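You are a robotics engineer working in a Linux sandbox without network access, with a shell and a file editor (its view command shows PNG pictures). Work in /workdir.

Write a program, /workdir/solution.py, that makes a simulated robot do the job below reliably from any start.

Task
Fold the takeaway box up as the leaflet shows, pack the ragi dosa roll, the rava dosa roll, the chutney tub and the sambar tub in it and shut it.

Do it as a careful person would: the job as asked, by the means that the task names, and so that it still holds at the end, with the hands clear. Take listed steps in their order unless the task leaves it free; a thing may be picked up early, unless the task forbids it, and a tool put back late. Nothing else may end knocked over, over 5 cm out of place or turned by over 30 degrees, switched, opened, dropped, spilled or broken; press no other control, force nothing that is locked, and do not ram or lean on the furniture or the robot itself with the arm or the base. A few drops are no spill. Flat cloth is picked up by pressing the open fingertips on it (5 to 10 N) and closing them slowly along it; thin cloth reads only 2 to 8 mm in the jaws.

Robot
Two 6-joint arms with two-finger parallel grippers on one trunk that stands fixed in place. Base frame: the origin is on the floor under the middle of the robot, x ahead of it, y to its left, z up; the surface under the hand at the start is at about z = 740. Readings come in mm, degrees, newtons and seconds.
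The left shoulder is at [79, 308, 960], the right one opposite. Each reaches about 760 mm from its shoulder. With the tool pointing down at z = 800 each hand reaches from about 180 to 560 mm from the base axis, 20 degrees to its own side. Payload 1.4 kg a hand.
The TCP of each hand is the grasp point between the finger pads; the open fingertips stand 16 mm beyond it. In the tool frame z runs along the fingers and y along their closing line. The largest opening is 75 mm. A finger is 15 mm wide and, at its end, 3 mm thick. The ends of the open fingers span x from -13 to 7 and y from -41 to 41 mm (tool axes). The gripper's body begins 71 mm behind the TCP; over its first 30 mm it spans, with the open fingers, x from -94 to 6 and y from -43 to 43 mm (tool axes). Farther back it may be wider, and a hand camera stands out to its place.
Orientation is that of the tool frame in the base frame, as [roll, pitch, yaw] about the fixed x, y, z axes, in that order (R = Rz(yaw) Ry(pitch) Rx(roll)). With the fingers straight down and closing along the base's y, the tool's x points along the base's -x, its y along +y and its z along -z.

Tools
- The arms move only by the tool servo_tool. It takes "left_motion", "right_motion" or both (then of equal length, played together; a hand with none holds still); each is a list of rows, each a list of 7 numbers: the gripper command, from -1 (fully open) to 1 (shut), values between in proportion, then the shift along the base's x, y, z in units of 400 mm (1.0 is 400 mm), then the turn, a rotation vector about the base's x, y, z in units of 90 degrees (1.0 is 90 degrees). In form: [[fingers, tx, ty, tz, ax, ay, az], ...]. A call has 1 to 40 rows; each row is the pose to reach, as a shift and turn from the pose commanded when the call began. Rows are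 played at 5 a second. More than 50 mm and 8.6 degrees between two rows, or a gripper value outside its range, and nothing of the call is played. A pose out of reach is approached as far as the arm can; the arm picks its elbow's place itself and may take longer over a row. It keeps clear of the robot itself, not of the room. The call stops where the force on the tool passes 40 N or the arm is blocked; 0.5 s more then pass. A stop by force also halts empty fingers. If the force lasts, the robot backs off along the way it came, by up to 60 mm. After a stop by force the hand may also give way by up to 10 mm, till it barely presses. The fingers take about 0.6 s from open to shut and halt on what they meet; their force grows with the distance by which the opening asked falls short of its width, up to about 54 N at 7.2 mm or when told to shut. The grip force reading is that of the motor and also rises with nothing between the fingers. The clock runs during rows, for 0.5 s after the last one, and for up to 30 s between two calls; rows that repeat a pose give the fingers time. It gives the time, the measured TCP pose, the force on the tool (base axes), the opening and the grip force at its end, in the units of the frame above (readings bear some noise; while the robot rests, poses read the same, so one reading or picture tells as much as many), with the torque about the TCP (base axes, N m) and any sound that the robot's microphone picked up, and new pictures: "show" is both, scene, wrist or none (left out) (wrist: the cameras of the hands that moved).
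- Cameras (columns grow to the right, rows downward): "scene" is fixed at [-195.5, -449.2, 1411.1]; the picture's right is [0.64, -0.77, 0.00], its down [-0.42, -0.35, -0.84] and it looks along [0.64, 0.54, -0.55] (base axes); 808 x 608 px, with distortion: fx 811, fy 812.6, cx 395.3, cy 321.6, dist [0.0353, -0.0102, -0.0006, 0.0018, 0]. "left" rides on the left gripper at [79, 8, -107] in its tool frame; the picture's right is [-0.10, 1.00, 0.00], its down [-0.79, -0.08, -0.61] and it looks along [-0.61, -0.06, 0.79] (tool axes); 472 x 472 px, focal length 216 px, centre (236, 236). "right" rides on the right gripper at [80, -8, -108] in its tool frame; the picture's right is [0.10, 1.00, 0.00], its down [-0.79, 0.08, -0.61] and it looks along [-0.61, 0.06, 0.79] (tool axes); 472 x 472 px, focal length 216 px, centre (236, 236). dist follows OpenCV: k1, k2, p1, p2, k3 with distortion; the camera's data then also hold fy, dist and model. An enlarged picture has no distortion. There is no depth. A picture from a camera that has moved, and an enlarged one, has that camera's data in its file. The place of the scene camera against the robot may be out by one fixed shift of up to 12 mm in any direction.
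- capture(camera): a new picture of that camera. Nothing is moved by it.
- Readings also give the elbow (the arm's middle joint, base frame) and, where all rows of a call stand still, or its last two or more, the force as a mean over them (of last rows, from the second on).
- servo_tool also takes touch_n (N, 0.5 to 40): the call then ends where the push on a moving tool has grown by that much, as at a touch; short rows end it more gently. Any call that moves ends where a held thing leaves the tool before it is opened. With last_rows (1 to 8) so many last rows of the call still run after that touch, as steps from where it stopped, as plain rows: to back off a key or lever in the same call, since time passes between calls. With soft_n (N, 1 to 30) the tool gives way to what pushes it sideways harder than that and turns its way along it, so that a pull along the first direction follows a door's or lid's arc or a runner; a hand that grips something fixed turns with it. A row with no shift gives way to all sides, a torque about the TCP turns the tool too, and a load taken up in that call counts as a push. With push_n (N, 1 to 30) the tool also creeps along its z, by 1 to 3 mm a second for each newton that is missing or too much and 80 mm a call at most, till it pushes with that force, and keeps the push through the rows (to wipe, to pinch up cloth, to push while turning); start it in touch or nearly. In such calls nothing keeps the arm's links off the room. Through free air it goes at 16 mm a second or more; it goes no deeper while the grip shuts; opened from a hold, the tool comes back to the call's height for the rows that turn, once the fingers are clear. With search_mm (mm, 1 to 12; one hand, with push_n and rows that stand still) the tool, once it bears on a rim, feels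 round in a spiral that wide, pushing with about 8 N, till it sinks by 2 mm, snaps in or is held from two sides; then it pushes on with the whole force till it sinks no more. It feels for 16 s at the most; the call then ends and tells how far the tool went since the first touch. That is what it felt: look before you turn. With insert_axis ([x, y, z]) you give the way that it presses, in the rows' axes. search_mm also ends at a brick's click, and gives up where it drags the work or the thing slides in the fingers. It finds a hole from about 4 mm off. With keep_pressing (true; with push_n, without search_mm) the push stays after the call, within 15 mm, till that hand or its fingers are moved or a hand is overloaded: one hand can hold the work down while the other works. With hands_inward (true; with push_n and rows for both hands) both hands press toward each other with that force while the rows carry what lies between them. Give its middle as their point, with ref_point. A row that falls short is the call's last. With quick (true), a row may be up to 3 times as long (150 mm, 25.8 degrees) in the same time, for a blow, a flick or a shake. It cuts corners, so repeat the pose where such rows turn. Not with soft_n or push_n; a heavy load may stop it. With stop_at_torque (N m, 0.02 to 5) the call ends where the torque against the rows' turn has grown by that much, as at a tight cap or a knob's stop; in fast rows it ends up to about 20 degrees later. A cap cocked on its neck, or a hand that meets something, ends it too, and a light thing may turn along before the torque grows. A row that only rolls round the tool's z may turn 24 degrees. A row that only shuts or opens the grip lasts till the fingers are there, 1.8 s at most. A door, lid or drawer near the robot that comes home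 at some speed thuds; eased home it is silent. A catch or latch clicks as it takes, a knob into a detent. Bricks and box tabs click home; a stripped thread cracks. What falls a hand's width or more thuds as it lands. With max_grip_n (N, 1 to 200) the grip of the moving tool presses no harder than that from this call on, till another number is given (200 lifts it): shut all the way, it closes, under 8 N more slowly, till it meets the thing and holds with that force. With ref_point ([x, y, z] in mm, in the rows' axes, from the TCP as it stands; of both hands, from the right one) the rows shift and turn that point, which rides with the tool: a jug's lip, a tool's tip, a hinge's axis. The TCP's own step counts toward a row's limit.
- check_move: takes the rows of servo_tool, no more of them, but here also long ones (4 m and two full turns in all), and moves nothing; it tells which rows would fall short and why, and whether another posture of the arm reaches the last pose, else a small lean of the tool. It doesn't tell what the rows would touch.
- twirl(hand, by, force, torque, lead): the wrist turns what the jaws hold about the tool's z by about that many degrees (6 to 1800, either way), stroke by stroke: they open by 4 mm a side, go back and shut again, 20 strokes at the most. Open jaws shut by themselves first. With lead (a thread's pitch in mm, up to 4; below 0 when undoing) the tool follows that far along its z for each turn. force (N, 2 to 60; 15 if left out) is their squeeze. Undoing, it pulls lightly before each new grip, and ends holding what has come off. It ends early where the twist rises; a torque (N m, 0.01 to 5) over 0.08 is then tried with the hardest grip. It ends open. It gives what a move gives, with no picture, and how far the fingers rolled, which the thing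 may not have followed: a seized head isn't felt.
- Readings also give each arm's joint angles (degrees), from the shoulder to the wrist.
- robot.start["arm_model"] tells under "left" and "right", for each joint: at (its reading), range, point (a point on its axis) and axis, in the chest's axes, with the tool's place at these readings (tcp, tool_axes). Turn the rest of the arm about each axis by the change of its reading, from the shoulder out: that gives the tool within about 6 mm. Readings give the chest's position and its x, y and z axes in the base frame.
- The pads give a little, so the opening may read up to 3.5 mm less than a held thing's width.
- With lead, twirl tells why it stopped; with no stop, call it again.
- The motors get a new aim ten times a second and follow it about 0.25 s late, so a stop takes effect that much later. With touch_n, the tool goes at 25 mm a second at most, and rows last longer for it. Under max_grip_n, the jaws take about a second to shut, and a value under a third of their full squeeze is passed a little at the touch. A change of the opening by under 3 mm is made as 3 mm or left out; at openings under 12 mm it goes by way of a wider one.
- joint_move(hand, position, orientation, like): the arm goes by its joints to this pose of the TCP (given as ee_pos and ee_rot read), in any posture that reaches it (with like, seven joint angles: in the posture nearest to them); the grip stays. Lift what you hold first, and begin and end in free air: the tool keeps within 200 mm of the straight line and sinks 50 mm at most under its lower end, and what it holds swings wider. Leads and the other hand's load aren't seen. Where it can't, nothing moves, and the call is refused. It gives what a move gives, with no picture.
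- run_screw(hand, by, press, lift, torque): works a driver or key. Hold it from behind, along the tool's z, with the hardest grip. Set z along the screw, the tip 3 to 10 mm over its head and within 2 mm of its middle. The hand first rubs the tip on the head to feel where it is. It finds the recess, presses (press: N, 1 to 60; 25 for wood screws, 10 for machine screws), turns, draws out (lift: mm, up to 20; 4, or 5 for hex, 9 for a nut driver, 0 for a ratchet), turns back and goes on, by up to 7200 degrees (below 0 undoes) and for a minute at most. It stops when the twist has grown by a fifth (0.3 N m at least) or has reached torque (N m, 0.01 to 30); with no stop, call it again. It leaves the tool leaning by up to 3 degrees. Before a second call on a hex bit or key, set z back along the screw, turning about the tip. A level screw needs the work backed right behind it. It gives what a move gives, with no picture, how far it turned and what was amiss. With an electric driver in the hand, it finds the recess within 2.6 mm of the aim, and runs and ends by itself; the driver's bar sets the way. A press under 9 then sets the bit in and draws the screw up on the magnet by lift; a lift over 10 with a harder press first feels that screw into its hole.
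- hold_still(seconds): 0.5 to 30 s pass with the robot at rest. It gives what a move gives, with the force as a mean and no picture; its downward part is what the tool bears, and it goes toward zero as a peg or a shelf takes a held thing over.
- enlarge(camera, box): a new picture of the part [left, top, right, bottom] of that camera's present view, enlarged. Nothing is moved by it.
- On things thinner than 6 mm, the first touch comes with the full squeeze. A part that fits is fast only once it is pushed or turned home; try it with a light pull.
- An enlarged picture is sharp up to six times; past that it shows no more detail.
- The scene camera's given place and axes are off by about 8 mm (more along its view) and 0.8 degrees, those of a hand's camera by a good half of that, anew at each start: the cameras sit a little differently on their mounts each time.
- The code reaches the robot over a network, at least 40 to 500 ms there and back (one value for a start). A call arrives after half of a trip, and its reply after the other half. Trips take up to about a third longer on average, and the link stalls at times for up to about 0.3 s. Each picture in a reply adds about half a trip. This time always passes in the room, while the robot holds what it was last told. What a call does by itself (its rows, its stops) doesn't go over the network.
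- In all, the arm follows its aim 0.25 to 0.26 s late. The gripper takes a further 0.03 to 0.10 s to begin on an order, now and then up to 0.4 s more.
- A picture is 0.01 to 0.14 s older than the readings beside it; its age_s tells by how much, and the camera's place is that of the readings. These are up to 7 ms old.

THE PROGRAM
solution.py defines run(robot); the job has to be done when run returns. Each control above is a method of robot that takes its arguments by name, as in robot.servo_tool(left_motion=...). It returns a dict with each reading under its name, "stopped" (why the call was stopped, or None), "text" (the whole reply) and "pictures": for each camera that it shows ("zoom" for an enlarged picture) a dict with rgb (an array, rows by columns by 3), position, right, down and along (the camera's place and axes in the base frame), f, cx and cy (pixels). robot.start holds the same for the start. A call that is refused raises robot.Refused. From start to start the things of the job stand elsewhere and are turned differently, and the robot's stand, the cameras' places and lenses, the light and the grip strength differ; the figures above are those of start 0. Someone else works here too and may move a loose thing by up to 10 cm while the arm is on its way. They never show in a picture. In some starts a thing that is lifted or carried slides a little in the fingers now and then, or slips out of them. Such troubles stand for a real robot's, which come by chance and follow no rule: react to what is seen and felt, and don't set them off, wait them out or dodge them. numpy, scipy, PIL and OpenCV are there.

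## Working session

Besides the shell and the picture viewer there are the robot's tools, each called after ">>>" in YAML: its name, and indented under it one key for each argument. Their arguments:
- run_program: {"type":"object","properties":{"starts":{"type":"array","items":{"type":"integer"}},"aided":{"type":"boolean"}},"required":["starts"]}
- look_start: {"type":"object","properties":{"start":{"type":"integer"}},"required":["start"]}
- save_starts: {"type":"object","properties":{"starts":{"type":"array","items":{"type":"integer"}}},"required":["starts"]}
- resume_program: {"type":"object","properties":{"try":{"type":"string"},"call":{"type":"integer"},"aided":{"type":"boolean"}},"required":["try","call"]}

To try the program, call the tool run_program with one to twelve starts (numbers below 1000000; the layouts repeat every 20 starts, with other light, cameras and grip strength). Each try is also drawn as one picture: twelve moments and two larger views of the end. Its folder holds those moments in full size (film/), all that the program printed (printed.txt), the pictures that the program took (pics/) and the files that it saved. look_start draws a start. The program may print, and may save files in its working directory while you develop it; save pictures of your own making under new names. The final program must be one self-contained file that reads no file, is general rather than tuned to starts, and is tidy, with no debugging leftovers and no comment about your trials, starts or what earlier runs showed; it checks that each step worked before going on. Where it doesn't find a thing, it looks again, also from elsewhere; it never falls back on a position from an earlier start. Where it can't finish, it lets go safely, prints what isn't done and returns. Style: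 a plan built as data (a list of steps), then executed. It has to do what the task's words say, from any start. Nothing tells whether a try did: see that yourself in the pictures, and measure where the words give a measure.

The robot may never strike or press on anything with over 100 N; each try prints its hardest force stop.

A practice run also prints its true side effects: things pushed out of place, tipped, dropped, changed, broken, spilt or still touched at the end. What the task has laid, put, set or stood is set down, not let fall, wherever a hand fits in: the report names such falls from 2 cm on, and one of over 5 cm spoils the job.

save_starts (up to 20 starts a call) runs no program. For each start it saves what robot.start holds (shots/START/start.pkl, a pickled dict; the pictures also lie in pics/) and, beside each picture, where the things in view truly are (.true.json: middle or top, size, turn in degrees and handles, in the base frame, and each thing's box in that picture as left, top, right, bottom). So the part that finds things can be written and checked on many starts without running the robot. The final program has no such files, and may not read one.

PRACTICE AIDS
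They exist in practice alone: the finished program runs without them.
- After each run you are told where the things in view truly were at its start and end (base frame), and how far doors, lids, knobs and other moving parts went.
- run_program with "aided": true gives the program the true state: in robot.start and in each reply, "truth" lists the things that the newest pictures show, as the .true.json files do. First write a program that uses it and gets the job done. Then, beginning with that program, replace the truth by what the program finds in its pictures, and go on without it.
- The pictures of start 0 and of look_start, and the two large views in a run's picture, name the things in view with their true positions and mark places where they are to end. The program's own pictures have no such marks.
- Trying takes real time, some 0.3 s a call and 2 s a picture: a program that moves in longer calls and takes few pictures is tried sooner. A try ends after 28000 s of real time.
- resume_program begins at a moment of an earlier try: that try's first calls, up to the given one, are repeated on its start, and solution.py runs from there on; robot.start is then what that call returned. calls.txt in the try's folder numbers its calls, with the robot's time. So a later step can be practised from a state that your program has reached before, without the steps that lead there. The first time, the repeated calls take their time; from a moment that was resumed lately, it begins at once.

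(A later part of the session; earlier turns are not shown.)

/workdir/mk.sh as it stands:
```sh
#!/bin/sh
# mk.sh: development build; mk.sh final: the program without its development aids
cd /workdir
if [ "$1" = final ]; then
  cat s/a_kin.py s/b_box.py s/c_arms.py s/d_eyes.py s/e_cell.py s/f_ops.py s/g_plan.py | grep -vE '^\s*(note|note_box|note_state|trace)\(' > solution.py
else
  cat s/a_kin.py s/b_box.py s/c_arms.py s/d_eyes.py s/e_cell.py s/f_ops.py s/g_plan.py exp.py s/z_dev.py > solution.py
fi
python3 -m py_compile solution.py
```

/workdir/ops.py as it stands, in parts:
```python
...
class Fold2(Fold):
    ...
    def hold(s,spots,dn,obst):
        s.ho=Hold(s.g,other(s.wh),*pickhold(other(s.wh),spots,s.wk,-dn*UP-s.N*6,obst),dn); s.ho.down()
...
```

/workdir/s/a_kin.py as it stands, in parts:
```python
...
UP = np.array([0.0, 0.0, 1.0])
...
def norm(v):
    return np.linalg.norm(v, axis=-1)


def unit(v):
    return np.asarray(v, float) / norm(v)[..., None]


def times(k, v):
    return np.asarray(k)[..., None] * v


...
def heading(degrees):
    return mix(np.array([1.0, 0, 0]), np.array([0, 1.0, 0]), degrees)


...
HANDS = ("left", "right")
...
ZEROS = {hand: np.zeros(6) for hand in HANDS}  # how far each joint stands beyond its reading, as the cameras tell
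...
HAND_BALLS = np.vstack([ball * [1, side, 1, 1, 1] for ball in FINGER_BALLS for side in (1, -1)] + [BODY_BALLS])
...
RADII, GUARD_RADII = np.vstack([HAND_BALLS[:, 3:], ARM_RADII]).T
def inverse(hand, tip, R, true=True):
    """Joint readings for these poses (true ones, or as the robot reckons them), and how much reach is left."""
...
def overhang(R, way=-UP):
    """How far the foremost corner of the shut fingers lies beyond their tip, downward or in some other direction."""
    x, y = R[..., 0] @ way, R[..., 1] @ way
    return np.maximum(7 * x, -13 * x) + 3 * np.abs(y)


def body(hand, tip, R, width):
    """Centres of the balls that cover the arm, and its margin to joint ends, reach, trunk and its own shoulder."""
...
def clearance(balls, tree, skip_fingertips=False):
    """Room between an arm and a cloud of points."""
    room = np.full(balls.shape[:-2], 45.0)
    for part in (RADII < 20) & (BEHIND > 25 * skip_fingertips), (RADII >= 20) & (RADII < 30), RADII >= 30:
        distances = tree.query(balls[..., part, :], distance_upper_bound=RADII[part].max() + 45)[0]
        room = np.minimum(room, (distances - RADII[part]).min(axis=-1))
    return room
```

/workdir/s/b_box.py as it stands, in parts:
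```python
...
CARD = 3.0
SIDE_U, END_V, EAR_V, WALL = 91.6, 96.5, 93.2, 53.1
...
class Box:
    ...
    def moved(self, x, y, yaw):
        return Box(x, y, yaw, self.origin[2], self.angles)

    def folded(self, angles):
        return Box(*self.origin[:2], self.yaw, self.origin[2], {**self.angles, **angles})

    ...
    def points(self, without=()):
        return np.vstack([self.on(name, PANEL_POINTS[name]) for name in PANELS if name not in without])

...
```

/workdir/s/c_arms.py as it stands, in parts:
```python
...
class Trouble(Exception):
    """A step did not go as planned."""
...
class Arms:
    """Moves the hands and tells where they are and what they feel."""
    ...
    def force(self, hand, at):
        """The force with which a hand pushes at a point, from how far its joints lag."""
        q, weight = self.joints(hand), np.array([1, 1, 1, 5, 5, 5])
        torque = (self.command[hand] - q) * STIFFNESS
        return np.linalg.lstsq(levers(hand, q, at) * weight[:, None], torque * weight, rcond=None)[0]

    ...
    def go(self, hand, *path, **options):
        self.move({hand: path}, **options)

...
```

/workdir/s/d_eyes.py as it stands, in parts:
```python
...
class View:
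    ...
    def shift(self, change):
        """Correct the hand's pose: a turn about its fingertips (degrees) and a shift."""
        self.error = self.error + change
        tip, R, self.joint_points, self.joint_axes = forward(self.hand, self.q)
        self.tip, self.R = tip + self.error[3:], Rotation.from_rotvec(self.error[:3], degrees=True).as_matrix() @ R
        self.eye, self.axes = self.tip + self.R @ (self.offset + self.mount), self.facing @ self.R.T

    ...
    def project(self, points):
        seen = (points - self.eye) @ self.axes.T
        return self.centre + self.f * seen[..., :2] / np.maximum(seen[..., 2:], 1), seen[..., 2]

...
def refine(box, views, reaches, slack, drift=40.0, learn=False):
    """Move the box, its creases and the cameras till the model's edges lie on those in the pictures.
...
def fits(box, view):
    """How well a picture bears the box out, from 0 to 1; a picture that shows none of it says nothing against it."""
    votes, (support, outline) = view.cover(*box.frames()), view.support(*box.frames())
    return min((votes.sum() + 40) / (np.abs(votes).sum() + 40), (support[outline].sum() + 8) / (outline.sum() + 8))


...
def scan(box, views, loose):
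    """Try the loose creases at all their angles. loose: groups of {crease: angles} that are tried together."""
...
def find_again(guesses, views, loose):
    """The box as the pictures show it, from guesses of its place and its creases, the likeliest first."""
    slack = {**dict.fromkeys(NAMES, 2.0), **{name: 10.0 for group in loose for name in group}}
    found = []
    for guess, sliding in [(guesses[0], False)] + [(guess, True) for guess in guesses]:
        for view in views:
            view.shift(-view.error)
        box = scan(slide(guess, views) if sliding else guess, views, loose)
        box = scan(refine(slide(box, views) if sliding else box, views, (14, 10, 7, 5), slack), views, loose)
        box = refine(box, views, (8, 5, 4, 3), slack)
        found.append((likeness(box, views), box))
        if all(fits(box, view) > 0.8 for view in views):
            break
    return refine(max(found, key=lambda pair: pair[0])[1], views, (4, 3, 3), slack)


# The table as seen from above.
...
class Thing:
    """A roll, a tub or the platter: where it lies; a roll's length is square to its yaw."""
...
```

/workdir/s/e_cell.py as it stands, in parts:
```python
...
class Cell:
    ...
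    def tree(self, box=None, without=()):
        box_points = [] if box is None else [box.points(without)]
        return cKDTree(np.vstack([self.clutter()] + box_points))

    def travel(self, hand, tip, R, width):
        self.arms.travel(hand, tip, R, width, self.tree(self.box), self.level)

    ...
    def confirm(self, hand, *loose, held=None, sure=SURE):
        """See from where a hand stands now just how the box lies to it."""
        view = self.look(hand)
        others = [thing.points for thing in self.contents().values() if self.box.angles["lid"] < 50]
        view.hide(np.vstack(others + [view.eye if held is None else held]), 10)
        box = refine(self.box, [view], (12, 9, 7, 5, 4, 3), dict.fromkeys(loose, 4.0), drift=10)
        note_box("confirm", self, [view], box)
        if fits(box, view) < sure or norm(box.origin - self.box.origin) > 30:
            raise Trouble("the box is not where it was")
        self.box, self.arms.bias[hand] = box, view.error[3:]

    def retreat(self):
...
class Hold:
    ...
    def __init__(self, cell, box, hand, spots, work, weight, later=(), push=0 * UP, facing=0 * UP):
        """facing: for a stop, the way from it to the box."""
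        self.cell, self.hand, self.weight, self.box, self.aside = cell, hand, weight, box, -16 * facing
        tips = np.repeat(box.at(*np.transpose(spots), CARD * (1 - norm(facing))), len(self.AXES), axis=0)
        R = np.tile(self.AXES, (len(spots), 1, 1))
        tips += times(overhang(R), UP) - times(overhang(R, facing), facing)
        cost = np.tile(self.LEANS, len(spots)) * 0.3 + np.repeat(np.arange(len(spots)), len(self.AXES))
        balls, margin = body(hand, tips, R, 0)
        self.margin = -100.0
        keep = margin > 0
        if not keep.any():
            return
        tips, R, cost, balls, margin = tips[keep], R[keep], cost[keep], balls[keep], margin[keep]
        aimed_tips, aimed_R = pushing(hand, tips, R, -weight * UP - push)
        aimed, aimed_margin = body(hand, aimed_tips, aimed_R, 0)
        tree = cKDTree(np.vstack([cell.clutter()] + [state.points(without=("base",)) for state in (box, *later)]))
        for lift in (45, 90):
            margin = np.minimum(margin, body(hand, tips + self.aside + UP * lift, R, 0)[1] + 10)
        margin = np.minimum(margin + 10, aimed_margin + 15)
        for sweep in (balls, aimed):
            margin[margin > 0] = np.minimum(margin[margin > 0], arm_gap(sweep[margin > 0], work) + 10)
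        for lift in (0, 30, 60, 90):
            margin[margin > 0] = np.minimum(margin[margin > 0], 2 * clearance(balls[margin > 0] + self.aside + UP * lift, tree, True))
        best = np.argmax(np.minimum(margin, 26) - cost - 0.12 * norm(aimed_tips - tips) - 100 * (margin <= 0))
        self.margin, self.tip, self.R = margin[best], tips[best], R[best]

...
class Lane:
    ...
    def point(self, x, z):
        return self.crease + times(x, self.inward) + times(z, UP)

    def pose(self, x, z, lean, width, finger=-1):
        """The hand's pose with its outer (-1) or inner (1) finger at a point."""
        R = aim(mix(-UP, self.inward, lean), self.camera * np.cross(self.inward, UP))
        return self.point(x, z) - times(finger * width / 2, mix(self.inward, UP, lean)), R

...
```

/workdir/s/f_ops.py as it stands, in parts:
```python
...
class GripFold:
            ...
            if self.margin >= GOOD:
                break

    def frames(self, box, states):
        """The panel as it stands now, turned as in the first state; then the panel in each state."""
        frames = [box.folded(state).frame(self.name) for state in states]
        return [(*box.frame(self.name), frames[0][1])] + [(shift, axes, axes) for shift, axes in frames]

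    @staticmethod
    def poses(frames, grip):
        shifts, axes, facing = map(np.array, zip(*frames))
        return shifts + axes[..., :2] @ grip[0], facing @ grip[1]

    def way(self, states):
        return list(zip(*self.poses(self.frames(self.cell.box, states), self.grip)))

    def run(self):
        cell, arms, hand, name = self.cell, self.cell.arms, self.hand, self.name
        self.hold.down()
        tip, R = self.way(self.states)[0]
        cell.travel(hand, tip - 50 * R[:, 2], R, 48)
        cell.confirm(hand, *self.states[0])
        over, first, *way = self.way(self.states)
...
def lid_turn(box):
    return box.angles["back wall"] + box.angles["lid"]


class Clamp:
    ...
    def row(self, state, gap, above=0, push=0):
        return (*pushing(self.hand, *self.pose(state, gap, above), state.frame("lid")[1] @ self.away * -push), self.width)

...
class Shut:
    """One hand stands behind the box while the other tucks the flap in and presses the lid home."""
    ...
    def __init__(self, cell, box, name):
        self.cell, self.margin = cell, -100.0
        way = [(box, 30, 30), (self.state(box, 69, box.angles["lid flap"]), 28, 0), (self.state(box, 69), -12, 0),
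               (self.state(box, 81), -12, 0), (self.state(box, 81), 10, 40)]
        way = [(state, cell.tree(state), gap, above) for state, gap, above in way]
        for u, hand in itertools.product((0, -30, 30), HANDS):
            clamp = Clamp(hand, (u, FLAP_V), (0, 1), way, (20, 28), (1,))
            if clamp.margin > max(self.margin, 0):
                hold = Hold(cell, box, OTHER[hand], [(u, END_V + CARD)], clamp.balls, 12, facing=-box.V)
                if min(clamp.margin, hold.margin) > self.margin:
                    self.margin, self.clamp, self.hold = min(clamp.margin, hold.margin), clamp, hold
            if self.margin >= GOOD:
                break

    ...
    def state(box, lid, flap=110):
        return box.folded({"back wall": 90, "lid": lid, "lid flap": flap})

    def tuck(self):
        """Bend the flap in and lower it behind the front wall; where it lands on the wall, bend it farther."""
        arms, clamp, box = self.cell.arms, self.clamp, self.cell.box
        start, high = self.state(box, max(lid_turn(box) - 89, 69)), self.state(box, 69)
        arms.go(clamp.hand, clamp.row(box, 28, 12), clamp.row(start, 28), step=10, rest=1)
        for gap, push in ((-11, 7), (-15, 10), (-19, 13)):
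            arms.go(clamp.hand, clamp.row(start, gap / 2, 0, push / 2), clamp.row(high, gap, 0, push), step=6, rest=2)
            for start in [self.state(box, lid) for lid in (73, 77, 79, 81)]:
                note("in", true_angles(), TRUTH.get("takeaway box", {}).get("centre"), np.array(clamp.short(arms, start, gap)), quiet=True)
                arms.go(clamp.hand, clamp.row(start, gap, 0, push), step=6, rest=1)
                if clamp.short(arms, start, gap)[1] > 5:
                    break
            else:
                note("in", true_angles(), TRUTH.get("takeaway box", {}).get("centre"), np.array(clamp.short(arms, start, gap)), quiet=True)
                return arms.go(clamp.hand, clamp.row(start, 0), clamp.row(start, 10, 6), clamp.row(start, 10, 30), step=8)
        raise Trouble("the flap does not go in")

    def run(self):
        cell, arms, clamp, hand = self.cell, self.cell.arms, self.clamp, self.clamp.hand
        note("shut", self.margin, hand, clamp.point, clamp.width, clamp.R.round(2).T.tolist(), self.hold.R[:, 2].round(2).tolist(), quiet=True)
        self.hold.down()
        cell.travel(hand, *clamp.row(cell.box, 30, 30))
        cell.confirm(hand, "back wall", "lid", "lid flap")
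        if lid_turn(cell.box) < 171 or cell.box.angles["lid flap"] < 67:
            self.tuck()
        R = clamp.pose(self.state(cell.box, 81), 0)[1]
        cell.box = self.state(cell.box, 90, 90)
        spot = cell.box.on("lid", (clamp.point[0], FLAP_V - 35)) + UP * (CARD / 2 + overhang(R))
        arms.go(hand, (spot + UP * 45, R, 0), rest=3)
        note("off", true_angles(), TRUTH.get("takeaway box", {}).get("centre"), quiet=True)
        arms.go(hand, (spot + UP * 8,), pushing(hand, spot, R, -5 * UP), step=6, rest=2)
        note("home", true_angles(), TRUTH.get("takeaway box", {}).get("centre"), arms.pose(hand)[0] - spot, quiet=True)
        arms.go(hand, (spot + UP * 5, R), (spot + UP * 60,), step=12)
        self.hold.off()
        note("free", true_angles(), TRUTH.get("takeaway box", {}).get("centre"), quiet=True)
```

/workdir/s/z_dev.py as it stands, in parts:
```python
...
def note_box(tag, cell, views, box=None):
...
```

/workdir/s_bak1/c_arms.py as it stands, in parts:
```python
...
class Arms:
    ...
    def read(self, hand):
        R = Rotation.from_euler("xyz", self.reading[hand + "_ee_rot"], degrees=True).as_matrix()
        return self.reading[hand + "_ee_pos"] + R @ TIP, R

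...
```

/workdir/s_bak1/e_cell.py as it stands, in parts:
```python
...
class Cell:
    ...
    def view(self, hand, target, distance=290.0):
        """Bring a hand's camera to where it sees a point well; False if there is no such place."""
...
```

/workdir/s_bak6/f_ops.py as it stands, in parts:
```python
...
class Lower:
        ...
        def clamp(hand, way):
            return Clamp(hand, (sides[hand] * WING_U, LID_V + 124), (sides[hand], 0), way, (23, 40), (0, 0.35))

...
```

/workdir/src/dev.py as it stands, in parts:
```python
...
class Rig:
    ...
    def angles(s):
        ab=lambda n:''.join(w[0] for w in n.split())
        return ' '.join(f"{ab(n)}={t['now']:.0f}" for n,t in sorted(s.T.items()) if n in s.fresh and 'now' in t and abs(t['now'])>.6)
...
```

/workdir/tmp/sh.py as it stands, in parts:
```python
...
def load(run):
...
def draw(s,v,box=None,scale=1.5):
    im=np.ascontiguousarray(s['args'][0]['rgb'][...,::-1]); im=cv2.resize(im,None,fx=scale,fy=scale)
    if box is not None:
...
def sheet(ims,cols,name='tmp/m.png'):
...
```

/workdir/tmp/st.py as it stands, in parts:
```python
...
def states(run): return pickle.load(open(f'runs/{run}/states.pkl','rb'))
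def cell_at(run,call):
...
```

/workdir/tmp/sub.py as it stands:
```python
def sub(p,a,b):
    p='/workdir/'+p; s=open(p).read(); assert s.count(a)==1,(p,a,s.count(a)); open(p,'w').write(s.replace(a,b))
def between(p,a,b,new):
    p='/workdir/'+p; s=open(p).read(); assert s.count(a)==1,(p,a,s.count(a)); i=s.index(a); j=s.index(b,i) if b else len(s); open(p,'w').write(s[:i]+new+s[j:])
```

View /workdir/tmp/m.png

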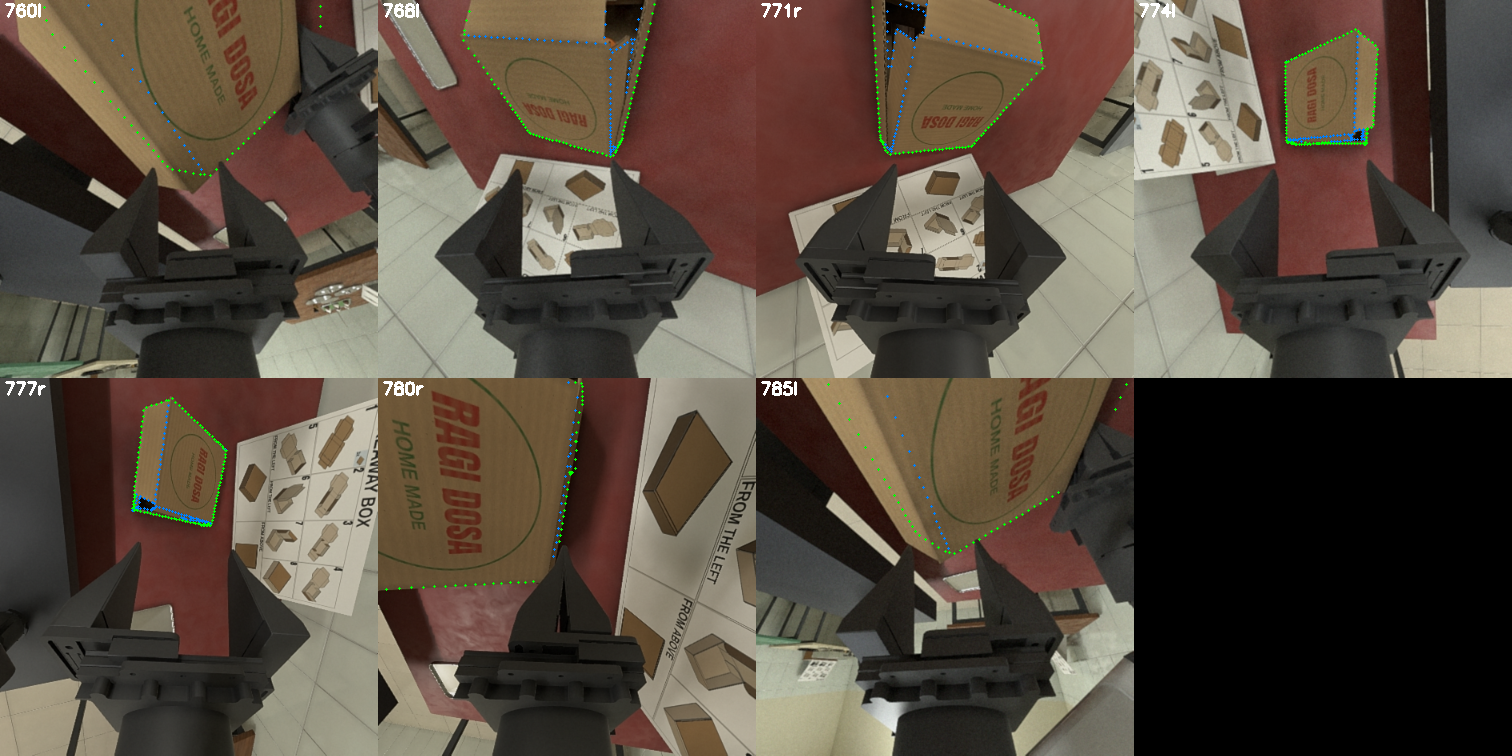

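```bash
cd /workdir && cat > tmp/e1.py <<'E'
exec(open('/workdir/tmp/sub.py').read())
sub('s/e_cell.py','''        box = refine(self.box, [view], (12, 9, 7, 5, 4, 3), dict.fromkeys(loose, 4.0), drift=10)
        note_box("confirm", self, [view], box)
        if fits(box, view) < sure or norm(box.origin - self.box.origin) > 30:
            raise Trouble("the box is not where it was")
        self.box, self.arms.bias[hand] = box, view.error[3:]
''','''        found = []
        for sprung in [[]] + [[{name: self.box.angles[name] + np.arange(-27, 10, 3)} for name in loose]] * bool(loose):
            view.shift(-view.error)
            box = refine(scan(self.box, [view], sprung), [view], (12, 9, 7, 5, 4, 3), dict.fromkeys(loose, 4.0), drift=10)
            note_box("confirm", self, [view], box)
            found.append((fits(box, view) - 0.08 * len(found), box, view.error[3:]))
            if found[0][0] > 0.75:
                break
        fit, box, bias = max(found, key=lambda option: option[0])
        if fit < sure or norm(box.origin - self.box.origin) > 30:
            raise Trouble("the box is not where it was")
        self.box, self.arms.bias[hand] = box, bias
''')
sub('s/e_cell.py','''        self.cell, self.hand, self.weight, self.box, self.aside = cell, hand, weight, box, -16 * facing
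''','''        self.cell, self.hand, self.weight, self.box, self.aside = cell, hand, weight, box, -10 * facing
''')
sub('s/e_cell.py','''        tips += times(overhang(R), UP) - times(overhang(R, facing), facing)
        cost = np.tile(self.LEANS, len(spots)) * 0.3 + np.repeat(np.arange(len(spots)), len(self.AXES))
''','''        tips += times(overhang(R), UP)
        balls = body(hand, tips, R, 0)[0]
        over = np.maximum(balls[..., 2] - cell.level - WALL - CARD, 0)
        girth = np.sqrt(np.maximum(RADII ** 2 - over ** 2, 0))
        back = np.maximum(overhang(R, facing), np.max(((balls - tips[:, None]) @ facing + girth) * (girth > 0), axis=1))
        tips -= times(back, facing)
        cost = np.tile(self.LEANS, len(spots)) * 0.3 + np.repeat(np.arange(len(spots)), len(self.AXES)) + 0.2 * back * norm(facing)
''')
sub('s/f_ops.py','''        way = [(box, 30, 30), (self.state(box, 69, box.angles["lid flap"]), 28, 0), (self.state(box, 69), -12, 0),
               (self.state(box, 81), -12, 0), (self.state(box, 81), 10, 40)]
''','''        way = [(self.sprung(box), 30, 30), (self.state(box, 69, box.angles["lid flap"]), 28, 0), (self.state(box, 69), -12, 0),
               (self.state(box, 81), -12, 0), (self.state(box, 81), 10, 40)]
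''')
sub('s/f_ops.py','''    def tuck(self):
''','''    @staticmethod
    def sprung(box):
        """The lid is held down by friction alone, and may spring up this far at a touch."""
        return box.folded({"lid": min(box.angles["lid"], 44)})

    def tuck(self):
''')
sub('s/f_ops.py','''        cell.travel(hand, *clamp.row(cell.box, 30, 30))
        cell.confirm(hand, "back wall", "lid", "lid flap")
        if lid_turn''','''        sprung = self.sprung(cell.box)
        arms.travel(hand, *clamp.row(sprung, 30, 30), cKDTree(np.vstack([cell.tree(cell.box).data, sprung.points()])), cell.level)
        cell.confirm(hand, "lid", "back wall", "lid flap")
        if lid_turn(cell.box) < 126:
            raise Trouble("the lid has sprung open")
        arms.go(hand, *(clamp.row(cell.box.folded({"lid": lid}), 30, 30)
                        for lid in np.linspace(sprung.angles["lid"], cell.box.angles["lid"], 4)), step=15)
        cell.confirm(hand, "lid", "back wall", "lid flap", sure=0)
        if lid_turn''')
E
python3 tmp/e1.py && ./mk.sh && cat > tmp/shutmap.py <<'E'
exec(open('/workdir/tmp/st.py').read())
from multiprocessing import Pool
run,call=sys.argv[1],int(sys.argv[2])
cell=cell_at(run,call); cell.fixtures=np.array([[900.,0,740]]); cell.things={}
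box0=cell.box
def f(p):
    t=time.time(); s=Shut(cell,box0.moved(*p),'lid'); return s.margin, (s.clamp.hand[0],int(s.clamp.point[0]),round(s.clamp.margin),round(s.hold.margin)) if s.margin>0 else None
P=list(itertools.product((330,345,360,375,390,405),(0,30),(250,260,270,280)))
with Pool(os.cpu_count()) as p: R=p.map(f,P)
for i in range(0,len(P),4): print(P[i][:2],*[f"{p[2]}:{r[0]:.0f}{r[1] or ''}" for p,r in zip(P[i:i+4],R[i:i+4])])
E
nproc; time python3 tmp/shutmap.py 083_start79 754
```

```text
2
(330, 0) 250:13('l', 0, 13, 27) 260:15('r', 0, 15, 18) 270:11('l', 0, 11, 22) 280:16('l', 0, 16, 18)
(330, 30) 250:15('l', -30, 15, 22) 260:12('r', 30, 12, 19) 270:12('l', -30, 12, 27) 280:16('l', 0, 16, 24)
(345, 0) 250:14('r', 30, 20, 14) 260:14('r', 30, 14, 22) 270:14('l', -30, 14, 22) 280:19('l', 0, 20, 19)
(345, 30) 250:15('l', -30, 15, 22) 260:14('r', 30, 14, 24) 270:14('l', -30, 14, 22) 280:21('l', 0, 21, 24)
(360, 0) 250:13('l', 0, 13, 22) 260:14('r', 30, 14, 22) 270:14('l', -30, 14, 22) 280:15('l', 0, 15, 21)
(360, 30) 250:15('l', -30, 15, 22) 260:14('r', 30, 14, 20) 270:14('l', -30, 14, 22) 280:17('l', 0, 17, 18)
(375, 0) 250:14('l', -30, 14, 26) 260:14('r', 30, 14, 22) 270:14('l', -30, 14, 22) 280:15('l', -30, 15, 18)
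(375, 30) 250:15('l', -30, 15, 22) 260:14('r', 30, 14, 20) 270:14('l', -30, 14, 22) 280:15('l', -30, 15, 18)
(390, 0) 250:15('l', -30, 15, 22) 260:14('r', 30, 14, 16) 270:14('l', -30, 14, 22) 280:14('l', -30, 14, 16)
(390, 30) 250:15('l', -30, 15, 23) 260:14('r', 30, 14, 21) 270:13('l', 30, 13, 23) 280:14('l', -30, 14, 18)
(405, 0) 250:15('l', -30, 15, 22) 260:14('r', 30, 14, 18) 270:13('l', 0, 13, 22) 280:14('l', -30, 14, 18)
(405, 30) 250:15('l', -30, 15, 23) 260:14('r', 30, 14, 18) 270:13('l', 0, 13, 22) 280:14('l', -30, 14, 19)
real	0m4.641s
user	0m8.891s
sys	0m0.055s
```

```bash
cd /workdir && cat > tmp/sm2.py <<'E'
exec(open('/workdir/tmp/st.py').read())
for run,call in (('083_start79',754),('083_start71',750),('083_start68',777),('083_start69',671),('083_start68',802)):
    cell=cell_at(run,call); box=cell.box; s=Shut(cell,box,'lid'); c=s.clamp
    way = [(s.sprung(box), 30, 30), (s.state(box, 69, box.angles["lid flap"]), 28, 0), (s.state(box, 69), -12, 0),(s.state(box, 81), -12, 0), (s.state(box, 81), 10, 40)]
    print(run,box.place,round(s.margin),c.hand,c.point,c.width,'hold',round(s.hold.margin),s.hold.R[:,2],s.hold.R[:,0],(s.hold.tip-box.origin)@box.V-END_V-CARD)
    for st,g,a in way:
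        b,room=body(c.hand,*c.pose(st,g,a),c.width); q,reach=inverse(c.hand,*c.pose(st,g,a))
        print('   room %.0f clear %.0f reach %.0f'%(room,clearance(b,cell.tree(st),True),reach),np.degrees(q).round())
E
python3 tmp/sm2.py
```

```text
083_start79 [386.1   0.6 266.7] 13 left [  0.  332.8   0. ] 52 hold 22 [ 0.3  0.  -1. ] [-0.5  0.9 -0.1] 32.03305484722304
   room 84 clear 39 reach 148 [-29.  14. 102.  25. -46.  24.]
   room 38 clear 9 reach 332 [-41.   2. 151. -36. -28.  25.]
   room 51 clear -2 reach 305 [-37.  12. 145. -37. -31.  28.]
   room 11 clear -2 reach 345 [-40.  22. 154. -65. -25.  32.]
   room 28 clear 36 reach 352 [-43.   7. 156. -52. -23.  31.]
083_start71 [381.   -0.1 268.2] 14 right [ 30.  332.8   0. ] 52 hold 24 [ 0.1 -0.2 -1. ] [-0.5 -0.8  0.1] 25.174246130614932
   room 26 clear 45 reach 53 [ 34.  33.  66.  75.  31. -49.]
   room 47 clear 23 reach 223 [ 50.   8. 124.  19.   9. -38.]
   room 81 clear -1 reach 206 [ 45.  15. 120.  17.  12. -42.]
   room 51 clear -1 reach 257 [ 51.  14. 133.  -4.   1. -42.]
   room 44 clear 43 reach 249 [ 53.   6. 131.   7.  -0. -40.]
083_start68 [382.8  -3.3 -89.5] 15 left [-30.  332.8   0. ] 52 hold 16 [ 0.   0.3 -1. ] [-0.5  0.8  0.2] 17.541388738752474
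   room 11 clear 45 reach 47 [-38.  36.  63.  83. -32.  76.]
   room 43 clear 22 reach 187 [-52.  14. 115.  33. -14.  65.]
   room 70 clear -1 reach 170 [-47.  21. 110.  32. -16.  69.]
   room 39 clear -1 reach 221 [-53.  19. 124.  12.  -5.  67.]
   room 33 clear 43 reach 213 [-55.  11. 122.  21.  -4.  65.]
083_start69 [363.2  -2.5 278.1] 21 left [  0.  332.8   0. ] 52 hold 27 [ 0.   0.6 -0.8] [-0.9  0.3  0.3] 24.246004834432256
   room 22 clear 45 reach 43 [-41.  38.  61.  77. -30.  44.]
   room 40 clear 23 reach 160 [-55.  20. 107.  33.  -9.  33.]
   room 73 clear 1 reach 149 [-50.  25. 103.  32. -11.  38.]
   room 44 clear 1 reach 189 [-57.  24. 115.  16.   1.  36.]
   room 40 clear 45 reach 179 [-59.  18. 112.  25.   2.  34.]
083_start68 [ 366.6   31.  -102.6] 20 right [ 30.  332.8   0. ] 52 hold 20 [-0.  -0.6 -0.8] [-0.6 -0.6  0.5] 44.229503894739395
   room 16 clear 45 reach 41 [ 39.  38.  60.  80.  30. -43.]
   room 39 clear 24 reach 157 [ 56.  20. 106.  35.   5. -30.]
   room 72 clear 1 reach 149 [ 51.  25. 103.  34.   7. -35.]
   room 44 clear 1 reach 184 [ 57.  25. 114.  19.  -5. -33.]
   room 39 clear 45 reach 173 [ 59.  19. 110.  28.  -6. -31.]
```

```bash
cd /workdir && cat > tmp/sm3.py <<'E'
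exec(open('/workdir/tmp/st.py').read())
for run,t,h,yaw in (('083_start79',1684,'right',263),('083_start71',1616,'left',269),('083_start68',1694,'left',270),('083_start69',1350,'right',277)):
    L=pickle.load(open(f'runs/{run}/log.pkl','rb'))
    i=min(range(len(L)),key=lambda i:abs(L[i][1]['t']-t)); tip,R,w=L[i-1][0][h][-1]
    tip=tip.copy(); tip[2]=740+overhang(R); facing=-heading(yaw+90)
    balls=body(h,tip,R,0)[0]; over=np.maximum(balls[...,2]-740-56,0); g=np.sqrt(np.maximum(RADII**2-over**2,0))
    r=((balls-tip)@facing+g)*(g>0)
    print(run,R[:,2],R[:,0],r.max().round(),HAND_BALLS[r.argmax()] if r.argmax()<len(HAND_BALLS) else '',overhang(R,facing))
E
python3 tmp/sm3.py
```

```text
083_start79 [ 0.   0.6 -0.8] [0.  0.8 0.6] 31.0 [-68. -20. 104.  26.  28.] 3.6311397880384657
083_start71 [-0.  -0.5 -0.9] [-0.5 -0.7  0.4] 18.0 [ 6.  3. 56. 12. 12.] 6.275837163693142
083_start68 [-0.  -0.5 -0.9] [-0.5 -0.7  0.4] 18.0 [ 6.  3. 56. 12. 12.] 6.341782791965601
083_start69 [-0.2  0.4 -0.9] [-0.4  0.8  0.5] 7.0 [-3. -3. 18.  9. 10.] 5.176480325839915
```

```bash
cd /workdir && sed -i 's/+ 0.2 \* back \* norm(facing)/+ 0.4 * back * norm(facing)/' s/e_cell.py && grep -n "pack \|held\|  at \|spot r\|roll\|s rdr\|s ct\|s st\|confirm" runs/083_start72/detail.txt | awk -F: '$1>150' | cut -c1-170 | sed -n '/pack ragi/,/lower/p' | head -70; cat runs/083_start72/printed.txt | tail -8 | cut -c1-600; ls runs/083_start72
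```

```text
271:[585 t=1156] pack ragi dosa roll right 30 [ 0.6  0.3 -0.7] [ 3.8  2.3 13.2]
272:[587 t=1163] spot ragi [ 689.4 -217.9  136. ] 0.79
273:[589 t=1165] spot ragi [ 688.3 -216.1  136. ] 0.73
274:[592 t=1171]   held 27.5 3.7
275:[595 t=1178] confirm [374. -19. 272.] [-2.7  0.1  0. ] [0.93] [-0.1 -0.1  0.  -0.6  0.3 -1.2] fw=90 wt=89 iw=90 bw=32 l=45 lf=64 rs=93(89) rlw=77(73) rfe=91 rbe=89 ls
276:[597 t=1181]   at 27.5 3.8 [-1.   0.4  0.9]
278:[606 t=1203] spot ragi [362.9 -67.8  93. ] 0.71
279:[606 t=1203] spot rava [ 711.5 -272.8  136. ] 0.33
282:[606 t=1203] 1203s rdr -7
283:[606 t=1203] arrange rava dosa roll [367.5 -14.4 271.6] 17 None
284:[606 t=1203] pack rava dosa roll right 13 [ 0.6  0.3 -0.7] [ 5.4  2.9 13.7]
285:[608 t=1208] spot rava [ 743.8 -255.6  131.5] 0.71
286:[610 t=1209] spot rava [ 744.5 -253.   134.5] 0.64
287:[613 t=1216]   held 27.2 4.5
288:[616 t=1224] confirm [373. -17. 272.] [-3.8  2.  -0.3] [0.7] [ 0.3 -0.2 -0.  -0.5  0.2 -3.9] fw=90 wt=89 iw=90 bw=33 l=45 lf=62 rs=92 rlw=75 rfe=92 rbe=88 ls=90 llw=7
289:[618 t=1227]   at 27.2 4.1 [ 1.3 -0.2 -1.7]
291:[627 t=1249] spot ragi [362.5 -68.8  94.5] 0.69
292:[627 t=1249] spot rava [348.8 -20.8  89.5] 0.79
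295:[627 t=1249] 1249s rdr -15
296:[627 t=1249] arrange rava dosa roll [366.7 -15.1 271.6] 23 None
297:[627 t=1249] pack rava dosa roll left 19 [-0.  -0.2 -1. ] [0.  0.  8.8]
298:[629 t=1253] spot rava [358.4 -21.6  89.5] 0.88
299:[631 t=1255] spot rava [358.7 -21.5  89.5] 0.86
300:[634 t=1261]   held 28.0 3.5
301:[637 t=1264] confirm [371. -16. 272.] [-5.9  3.  -0.3] [0.82] [ 0.4 -0.1  0.  -0.4  0.1 -5.8] fw=90 wt=89 iw=89 bw=32 l=45 lf=61 rs=93(89) rlw=75 rfe=92 rbe=88 ls=90 
302:[639 t=1267]   at 28.0 3.7 [-0.1 -1.2 -2.2]
304:[648 t=1289] spot ragi [362.4 -68.   94.5] 0.66
305:[648 t=1289] spot rava [368.1 -21.4  90. ] 0.79
308:[648 t=1289] 1289s rdr -5
310:[648 t=1289] pack chutney tub left 8 [ 0.5  0.3 -0.8] [2.5 1.4 7. ]
313:[655 t=1329]   held 55.0 6.3
314:[659 t=1338] confirm [369. -15. 272.] [-8.3  3.5 -0.1] [0.91] [ 0.6  0.1 -0.  -0.1  0.1 -2.5] fw=90 wt=89 iw=90 bw=32 l=45 lf=60 rs=93 rlw=75 rfe=92 rbe=87 ls=90 llw=
315:[661 t=1341]   at 55.0 6.5 [-0.3  0.5  1.7]
317:[670 t=1364] spot ragi [361.5 -67.9  94.5] 0.67
318:[670 t=1364] spot rava [367.7 -21.7  90. ] 0.79
321:[670 t=1364] 1364s ct -1
323:[670 t=1364] pack sambar tub left 25 [ 0.  0. -1.] [0. 0. 7.]
326:[677 t=1376]   held 54.5 12.1
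327:[680 t=1382] confirm [370. -13. 272.] [-7.1  6.5  0.2] [0.89] [ 0.3  0.2 -0.  -0.4 -0.2 -2.9] fw=91 wt=89 iw=89 bw=32(35) l=46 lf=60 rs=93(89) rlw=75 rfe=92 rbe=87 ls
328:[682 t=1385]   at 54.5 7.2 [ 0.6  0.5 -4.6]
330:[691 t=1408] spot ragi [358.4 -67.4  93. ] 0.66
331:[691 t=1408] spot rava [364.  -20.6  90. ] 0.78
334:[691 t=1408] 1408s st -3
337:[693 t=1413] confirm [367. -15. 271.] [-5.9  1.7  0.3] [0.78] [ 0.2 -0.1 -0.1 -0.5  0.2 -3.1] fw=91 wt=89 iw=89 bw=33 l=44 lf=60 rs=93(89) rlw=75 rfe=92 rbe=87 ls=91 
338:[696 t=1418] confirm [370. -15. 272.] [-3.3  2.3  0.7] [0.9] [-0.6  0.4  0.  -0.2 -0.   0.4] fw=91 wt=89 iw=89 bw=58 l=51 lf=60 rs=93(89) rlw=75 rfe=92 rbe=87 ls=91 l
346:[714 t=1453] spot ragi [332.3 -71.7  91. ] 0.64
347:[714 t=1453] spot rava [348.2 -22.1  93. ] 0.79
352:[716 t=1462] confirm [351. -16. 273.] [-5.5  1.7  0.7] [0.66] [-0.1  0.3  0.  -0.5  0.2 -2.6] fw=92 wt=89 iw=89 bw=41 l=46 lf=59 rs=95(91) rlw=82 rfe=93 rbe=86 ls=93 
354:[724 t=1476] confirm [386.  -1. 268.] [-4.4  3.1  0.3] [0.9] [ 0.3 -0.  -0.  -0.1  0.1 -2.2] fw=92 wt=89 iw=89 bw=43 l=44 lf=59 rs=95 rlw=82 rfe=93 rbe=86 ls=93 llw=8
355:[727 t=1481] confirm [390.  -2. 268.] [-0.2  1.8  0.5] [0.91] [-0.5  0.1  0.  -0.4  0.1  0.1] fw=92 wt=89 iw=89 bw=58(55) l=50 lf=59 rs=95(89) rlw=82 rfe=93 rbe=86 ls
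366:[748 t=1522] confirm [374.  -2. 269.] [-11.3  -5.3   0.2] [0.88] [-0.1  0.1 -0.1 -0.1  0.9  1.5] fw=94 wt=89 iw=89 bw=82(85) l=75(72) lf=60 rs=94 rlw=88 rfe=92 rbe=86
367:[753 t=1531] confirm [374.   4. 269.] [-9.6  0.8 -0.5] [0.88] [-0.1  0.1 -0.  -0.1 -0.5 -0.5] fw=94 wt=89 iw=89 bw=82(85) l=75(72) lf=59 rs=94 rlw=88 rfe=92 rbe=86(90
153s rs 88 (88) | 246s ls 87 (88) | 303s lbe 78 (78) | 362s lfe 84 (87) | 411s lbe 81 (81) | 496s lbe 81 (81) | 565s lbe 81 (81) | 616s rbe 42 (42) | 668s rbe 89 (88) | 717s rfe 15 (14) | 771s rfe 90 (91) | 873s fw 87 (90) | 948s bw 50 (48) | 1023s llw 72 (75) | 1100s rlw 77 (73) | 1156s lf 64 (60) | 1203s rdr -7 | 1249s rdr -15 | 1289s rdr -5 | 1364s ct -1 | 1408s st -3 | 1453s l 49 (44) | 1516s l 90 (72) | 1573s l 88 (90) | The box is folded, packed and shut.
calls.txt
detail.txt
film
film.png
log.pkl
pics
printed.txt
shots.pkl
solution.py
states.pkl
```

```bash
cd /workdir && python3 - <<'E'
exec(open('/workdir/tmp/st.py').read())
run='083_start72'
L=pickle.load(open(f'runs/{run}/log.pkl','rb'))
S=states(run)
for h in HANDS: ZEROS[h][:]=S[-1][2]['zeros'][h]
A=Arms.__new__(Arms); A.bias={h:np.zeros(3) for h in HANDS}; A.command={}
first=True
for rows,r in L:
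    A.reading=r
    for h in rows: A.command[h]=inverse(h,*rows[h][-1][:2])[0]
    if not 1158<=r['t']<=1272 or 1186<r['t']<1205 or 1232<r['t']<1250: continue
    o=f"{r['t']:.0f}"
    for h in rows:
        p,R=A.pose(h); o+=f" {h[0]} cmd{rows[h][-1][0].round().astype(int)} at{p.round().astype(int)} f{A.force(h,p).round().astype(int)} w{r[h+'_width']:.1f}/{rows[h][-1][2]:.0f} g{r[h+'_finger_force']:.1f}"
    for t in r.get('truth',[]):
        if 'roll' in t['name']:
            if first: print(t); first=False
            o+=f" {t['name'][:4]}{np.round(t['centre']).astype(int)},{t['yaw']:.0f},{t['tilt']}"
    print(o,(r['stopped'] or '')[:50],r.get('heard','') or '')
E
```

```text
{'name': 'ragi dosa roll', 'centre': [677.0, -238.0, 756.0], 'size': [32.0, 140.0, 25.0], 'yaw': -45.0, 'tilt': 0, 'foot_top_z': [744.0, 769.0]}
1163 r cmd[ 665 -241  810] at[ 668 -244  811] f[-1  0  1] w49.8/50 g0.0 ragi[ 677 -238  756],-45,0 rava[ 718 -282  756],-48,0  
1165 r cmd[ 679 -228  795] at[ 681 -229  796] f[-1  0  0] w49.8/50 g0.0 ragi[ 677 -238  756],-45,0 rava[ 718 -282  756],-48,0  
1168 r cmd[ 685 -222  757] at[ 688 -224  762] f[ 1  1 -2] w49.8/50 g0.1 ragi[ 679 -238  756],-46,0 rava[ 720 -282  756],-49,0  
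1169 r cmd[ 685 -222  757] at[ 689 -223  761] f[ 0  0 -1] w33.8/34 g0.1 ragi[ 679 -237  756],-45,0 rava[ 720 -282  756],-49,0  
1171 r cmd[ 685 -222  757] at[ 689 -223  761] f[ 0  0 -1] w27.5/26 g3.7 ragi[ 678 -237  757],-45,0 rava[ 720 -282  756],-49,0  
1173 r cmd[ 685 -222  797] at[ 686 -224  794] f[-2  0  4] w27.5/26 g4.1 ragi[ 676 -237  789],-45,1 rava[ 720 -282  756],-49,0  
1178 r cmd[377 -72 827] at[380 -71 827] f[-3  0  4] w27.5/26 g3.8 ragi[365 -70 822],-87,9 rava[ 720 -282  756],-49,0  
1180 r cmd[385 -75 769] at[386 -77 771] f[ 1  0 -2] w27.5/26 g3.7 ragi[370 -74 766],-87,9 rava[ 720 -282  756],-49,0  
1181 r cmd[385 -75 757] at[387 -76 759] f[ 0  0 -1] w27.5/26 g3.8 ragi[371 -73 757],-88,3 rava[ 720 -282  756],-49,0  
1183 r cmd[385 -75 757] at[387 -76 759] f[ 0  0 -1] w36.5/36 g0.0 ragi[372 -74 755],-88,0 rava[ 720 -282  756],-49,0  
1185 r cmd[385 -75 827] at[387 -75 827] f[-2  0  3] w36.5/36 g0.0 ragi[372 -74 755],-88,0 rava[ 720 -282  756],-49,0  
1208 r cmd[ 704 -282  808] at[ 703 -284  813] f[ 5  1 -5] w50.5/50 g0.1 ragi[372 -74 755],-88,0 rava[ 720 -282  756],-49,0  
1209 r cmd[ 727 -269  795] at[ 728 -269  798] f[ 1  0 -1] w50.5/50 g0.1 ragi[372 -74 755],-88,0 rava[ 720 -282  756],-49,0  
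1212 r cmd[ 735 -263  758] at[ 745 -261  771] f[-1 -1 -3] w50.5/50 g0.0 ragi[372 -74 755],-88,0 rava[ 720 -282  756],-49,0  
1213 r cmd[ 735 -263  758] at[ 739 -264  763] f[-1  0 -1] w33.5/34 g0.0 ragi[372 -74 755],-88,0 rava[ 714 -279  756],-46,0  
1216 r cmd[ 735 -263  758] at[ 737 -264  762] f[ 0  0 -1] w27.2/26 g4.5 ragi[372 -74 755],-88,0 rava[ 714 -280  757],-46,0  
1217 r cmd[ 735 -263  798] at[ 731 -263  795] f[0 0 0] w27.2/26 g3.8 ragi[372 -74 755],-88,0 rava[ 707 -280  789],-46,1  
1224 r cmd[378 -25 828] at[377 -24 827] f[ 0 -1  1] w27.2/26 g4.6 ragi[372 -74 755],-88,0 rava[354 -22 826],-88,0  
1226 r cmd[383 -28 770] at[383 -27 775] f[ 6  0 -8] w27.2/26 g4.2 ragi[371 -74 755],-88,0 rava[360 -23 780],-92,15  
1227 r cmd[383 -28 758] at[383 -28 763] f[ 6  0 -9] w27.2/26 g4.1 ragi[371 -74 755],-88,0 rava[360 -25 765],-91,10  
1229 r cmd[383 -28 758] at[383 -28 763] f[ 6  0 -9] w36.2/36 g0.0 ragi[371 -74 755],-88,0 rava[360 -25 755],-90,0  
1230 r cmd[383 -28 828] at[384 -28 833] f[ 4  0 -6] w36.2/36 g0.1 ragi[371 -74 755],-88,0 rava[360 -25 755],-90,0  
1253 l cmd[349 -15 811] at[350 -10 811] f[-1 -1 -1] w44.0/44 g0.2 ragi[371 -74 755],-88,0 rava[360 -25 755],-90,0  
1255 l cmd[358 -20 792] at[357 -16 790] f[ 0 -1  0] w44.0/44 g0.0 ragi[371 -74 755],-88,0 rava[360 -25 755],-90,0  
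1257 l cmd[359 -22 752] at[358 -17 754] f[ 0 -2 -3] w44.0/44 g0.1 ragi[371 -74 755],-88,0 rava[360 -25 755],-90,0  
1259 l cmd[359 -22 752] at[358 -18 753] f[ 0 -1 -2] w34.0/34 g0.0 ragi[371 -74 755],-88,0 rava[359 -20 755],-89,0  
1261 l cmd[359 -22 752] at[357 -18 753] f[ 0 -1 -2] w28.0/26 g3.5 ragi[371 -74 755],-88,0 rava[359 -20 755],-89,1  
1262 l cmd[359 -22 792] at[358 -18 788] f[0 0 3] w28.0/26 g4.4 ragi[371 -74 755],-88,0 rava[360 -20 791],-89,1  
1264 l cmd[371 -25 823] at[369 -22 821] f[0 0 1] w28.0/26 g3.5 ragi[371 -74 755],-88,0 rava[370 -26 824],-87,1  
1265 l cmd[375 -26 765] at[374 -24 772] f[ 0 -3 -9] w28.0/26 g3.7 ragi[371 -74 755],-88,0 rava[375 -26 774],-87,1  
1267 l cmd[375 -26 753] at[376 -24 761] f[ -1  -3 -10] w28.0/26 g3.7 ragi[371 -74 755],-88,0 rava[376 -26 762],-87,1  
1269 l cmd[375 -26 753] at[376 -24 761] f[  0  -3 -10] w37.0/37 g0.0 ragi[371 -74 755],-88,0 rava[376 -26 755],-87,0  
1270 l cmd[375 -26 823] at[375 -25 829] f[ 0 -2 -6] w37.0/37 g0.1 ragi[371 -74 755],-88,0 rava[376 -26 755],-87,0  
```

```bash
cd /workdir && sed -n 300,412p s/d_eyes.py; python3 - <<'E'
exec(open('/workdir/tmp/sh.py').read().split("if __name__")[0])
S=load('083_start72'); ims=[]
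for s in S:
    if s['n'] in (586,588,607,609):
        v=view(S,s); im=draw(s,v,None,1)
        for n in ('ragi dosa roll','rava dosa roll'):
            t=s['known'][n]; th=Thing(n,*t['centre'][:2],t['yaw'],744)
            for p in v.project(th.points[::4])[0]: cv2.circle(im,p.astype(int).tolist(),0,(255,0,255),-1)
        ims.append(im[:330]); print(s['n'],v.eye,unit(np.array([720,-282,769])-v.eye))
sheet(ims,2)
E
```

```text
# The table as seen from above.
GRAIN = 4.0
FARTHEST = 760.0  # nothing of the job is sought beyond the arms' reach
GRID = np.stack(np.meshgrid(np.arange(60, 960, GRAIN), np.arange(-760, 760, GRAIN), indexing="ij"), axis=-1)


def from_above(views, layer, height):
    """A colour layer of the pictures, laid on a level plane; near pictures count most."""
    points, total, weight = np.dstack([GRID, np.full(GRID.shape[:2], height)]), 0, 1e-3
    for view in views:
        pixels, depth = view.project(points)
        share = sample(view.clear, pixels) * (depth > 0) * (300 / norm(points - view.eye)) ** 4
        total, weight = total + share * sample(layer(view).astype(np.float32), pixels), weight + share
    return (total / weight).astype(np.float32)


def stencil(reach, shape):
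    """A function of a thing's own (u, v), drawn at the grid's grain."""
    line = GRAIN * np.arange(-(reach // GRAIN), reach // GRAIN + 1)
    return shape(*np.meshgrid(line, line, indexing="ij")).astype(np.float32)


def match(pairs, yaws, taken=()):
    """The (x, y, yaw), away from places that are taken, at which all these stencils lie best on their maps, and how well."""
    best, allowed = (-np.inf, None), np.all([GRID[..., 0] < FARTHEST] + [norm(GRID - place) > 27 for place in taken], axis=0)
    for yaw in yaws:
        score = allowed
        for layer, shape in pairs:
            shape = cv2.warpAffine(shape, cv2.getRotationMatrix2D((len(shape) // 2,) * 2, float(yaw), 1), shape.shape)
            score = score * cv2.filter2D(layer, -1, shape, borderType=cv2.BORDER_CONSTANT).clip(0) ** (1 / len(pairs))
        if score.max() > best[0]:
            row, column = np.unravel_index(np.argmax(score), score.shape)
            near = np.s_[max(row - 2, 0):row + 3, max(column - 2, 0):column + 3]
            peak = np.maximum(score[near] - score.max() + 0.1 * abs(score.max()), 1e-9)
            best = (score.max(), np.r_[np.tensordot(peak, GRID[near]) / peak.sum(), yaw])
    return best[1], best[0]


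def inside_less_round(inside, round_):
    return inside / inside.sum() - round_ / round_.sum()


def blank_shape(u, v):
    beyond = np.stack([u, v], axis=-1) @ FENCES[:, None, :, :2].swapaxes(2, 3) - FENCES[:, None, None, :, 2]
    beyond = beyond.max(axis=-1).min(axis=0)
    return inside_less_round(beyond < 3, (beyond >= 3) & (beyond < 30))


def lid_shape(u, v):
    return inside_less_round(np.abs(np.hypot(u, v) - 21) < 6, np.abs(np.hypot(u, v) - 36) < 5)


def band_shape(u, v):
    return inside_less_round((np.abs(u) < 15) & (np.abs(v) < 15), np.abs(np.hypot(u, v) - 30) < 6)


def roll_shape(u, v):
    beyond = np.maximum(np.abs(u) - 16, np.abs(v) - 70)
    return inside_less_round((beyond < -1) & (np.abs(v) > 22), np.abs(beyond - 8) < 5)


def platter_shape(u, v):
    beyond = np.maximum(np.abs(u) - 62, np.abs(v) - 92)
    return inside_less_round(beyond < 0, np.abs(beyond - 12) < 9)


ROLL, TUB, PLATTER = (32, 140, 25), (56, 56, 28), (125, 185, 8)
# name: size, height at which it shows, and its marks, each as weights of colours and a shape
LOOKS = {
    "ragi dosa roll": (ROLL, 21, [({"green": 1}, band_shape), ({"brown": 1}, roll_shape)]),
    "rava dosa roll": (ROLL, 21, [({"green": 1}, band_shape), ({"golden": 1}, roll_shape)]),
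    "chutney tub": (TUB, 28, [({"green": 1}, lid_shape)]),
    "sambar tub": (TUB, 28, [({"orange": 1.3}, lid_shape)]),
    "platter": (PLATTER, 6, [({"table": -0.7, "steel": 0.6}, platter_shape)]),
}


class Thing:
    """A roll, a tub or the platter: where it lies; a roll's length is square to its yaw."""

    def __init__(self, name, x, y, yaw, bottom):
        self.size, self.yaw, self.foot = np.array(LOOKS[name][0], float), yaw, np.array([x, y, bottom])
        local = np.array(list(itertools.product(*(np.linspace(-s / 2, s / 2, int(s / 12) + 2) for s in self.size))))
        if "tub" in name:
            local[:, :2] *= np.minimum(1, self.size[0] / 2 / (norm(local[:, :2]) + 1e-6))[:, None]
        self.points = self.foot + UP * self.size[2] / 2 + local @ turn(UP, yaw).T


def spot(name, views, taken):
    """Where the pictures show a thing, as (x, y, yaw), and how surely."""
    size, height, marks = LOOKS[name]
    pairs = [(from_above(views, lambda view: sum(k * view.like(colour) for colour, k in weights.items()), TABLE + height),
              stencil(size[1] * 0.6 + 25, shape)) for weights, shape in marks]
    pose, score = match(pairs, [0] if size is TUB else range(0, 180, 8), taken)
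    return (pose, score) if size is TUB else match(pairs, pose[2] + np.arange(-6, 6.1, 1.5), taken)


def read_table(views, taken):
    """The x of the table's near edge, and points on whatever stands up behind the things that are known."""
    table = from_above(views, lambda view: view.like("table"), TABLE) > 0.4
    table = cv2.morphologyEx(table.astype(np.uint8), cv2.MORPH_OPEN, np.ones((3, 3)))
    labels, stats = cv2.connectedComponentsWithStats(table)[1:3]
    table = table * (stats[labels, cv2.CC_STAT_AREA] > 1500)
    top = cv2.fillConvexPoly(np.zeros_like(table), cv2.convexHull(cv2.findNonZero(table)), 1)
    edge = GRID[np.argmax(top.sum(axis=1) > 0.6 * top.sum(axis=1).max()), 0, 0]
    strange = cv2.erode(top, np.ones((9, 9))) & (1 - table) & (GRID[..., 0] > edge + 250)
    strange = cv2.morphologyEx(strange & (cKDTree(taken[:, :2]).query(GRID)[0] > 14), cv2.MORPH_OPEN, np.ones((9, 9)))
    columns = np.nonzero(strange.any(axis=0))[0][::3]
    foot = np.c_[GRID[np.argmax(strange[:, columns], axis=0), columns], np.full(len(columns), TABLE)]
    return edge, np.vstack([foot + rise * np.array([0.3, 0, 1]) for rise in range(0, 300, 15)])
586 [ 572.6 -333.1  846.5] [ 0.8  0.3 -0.4]
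588 [ 588.1 -321.2  831.8] [ 0.9  0.3 -0.4]
607 [ 600.5 -368.1  835. ] [ 0.7  0.5 -0.4]
609 [ 628.1 -358.2  819.9] [ 0.7  0.6 -0.4]
```

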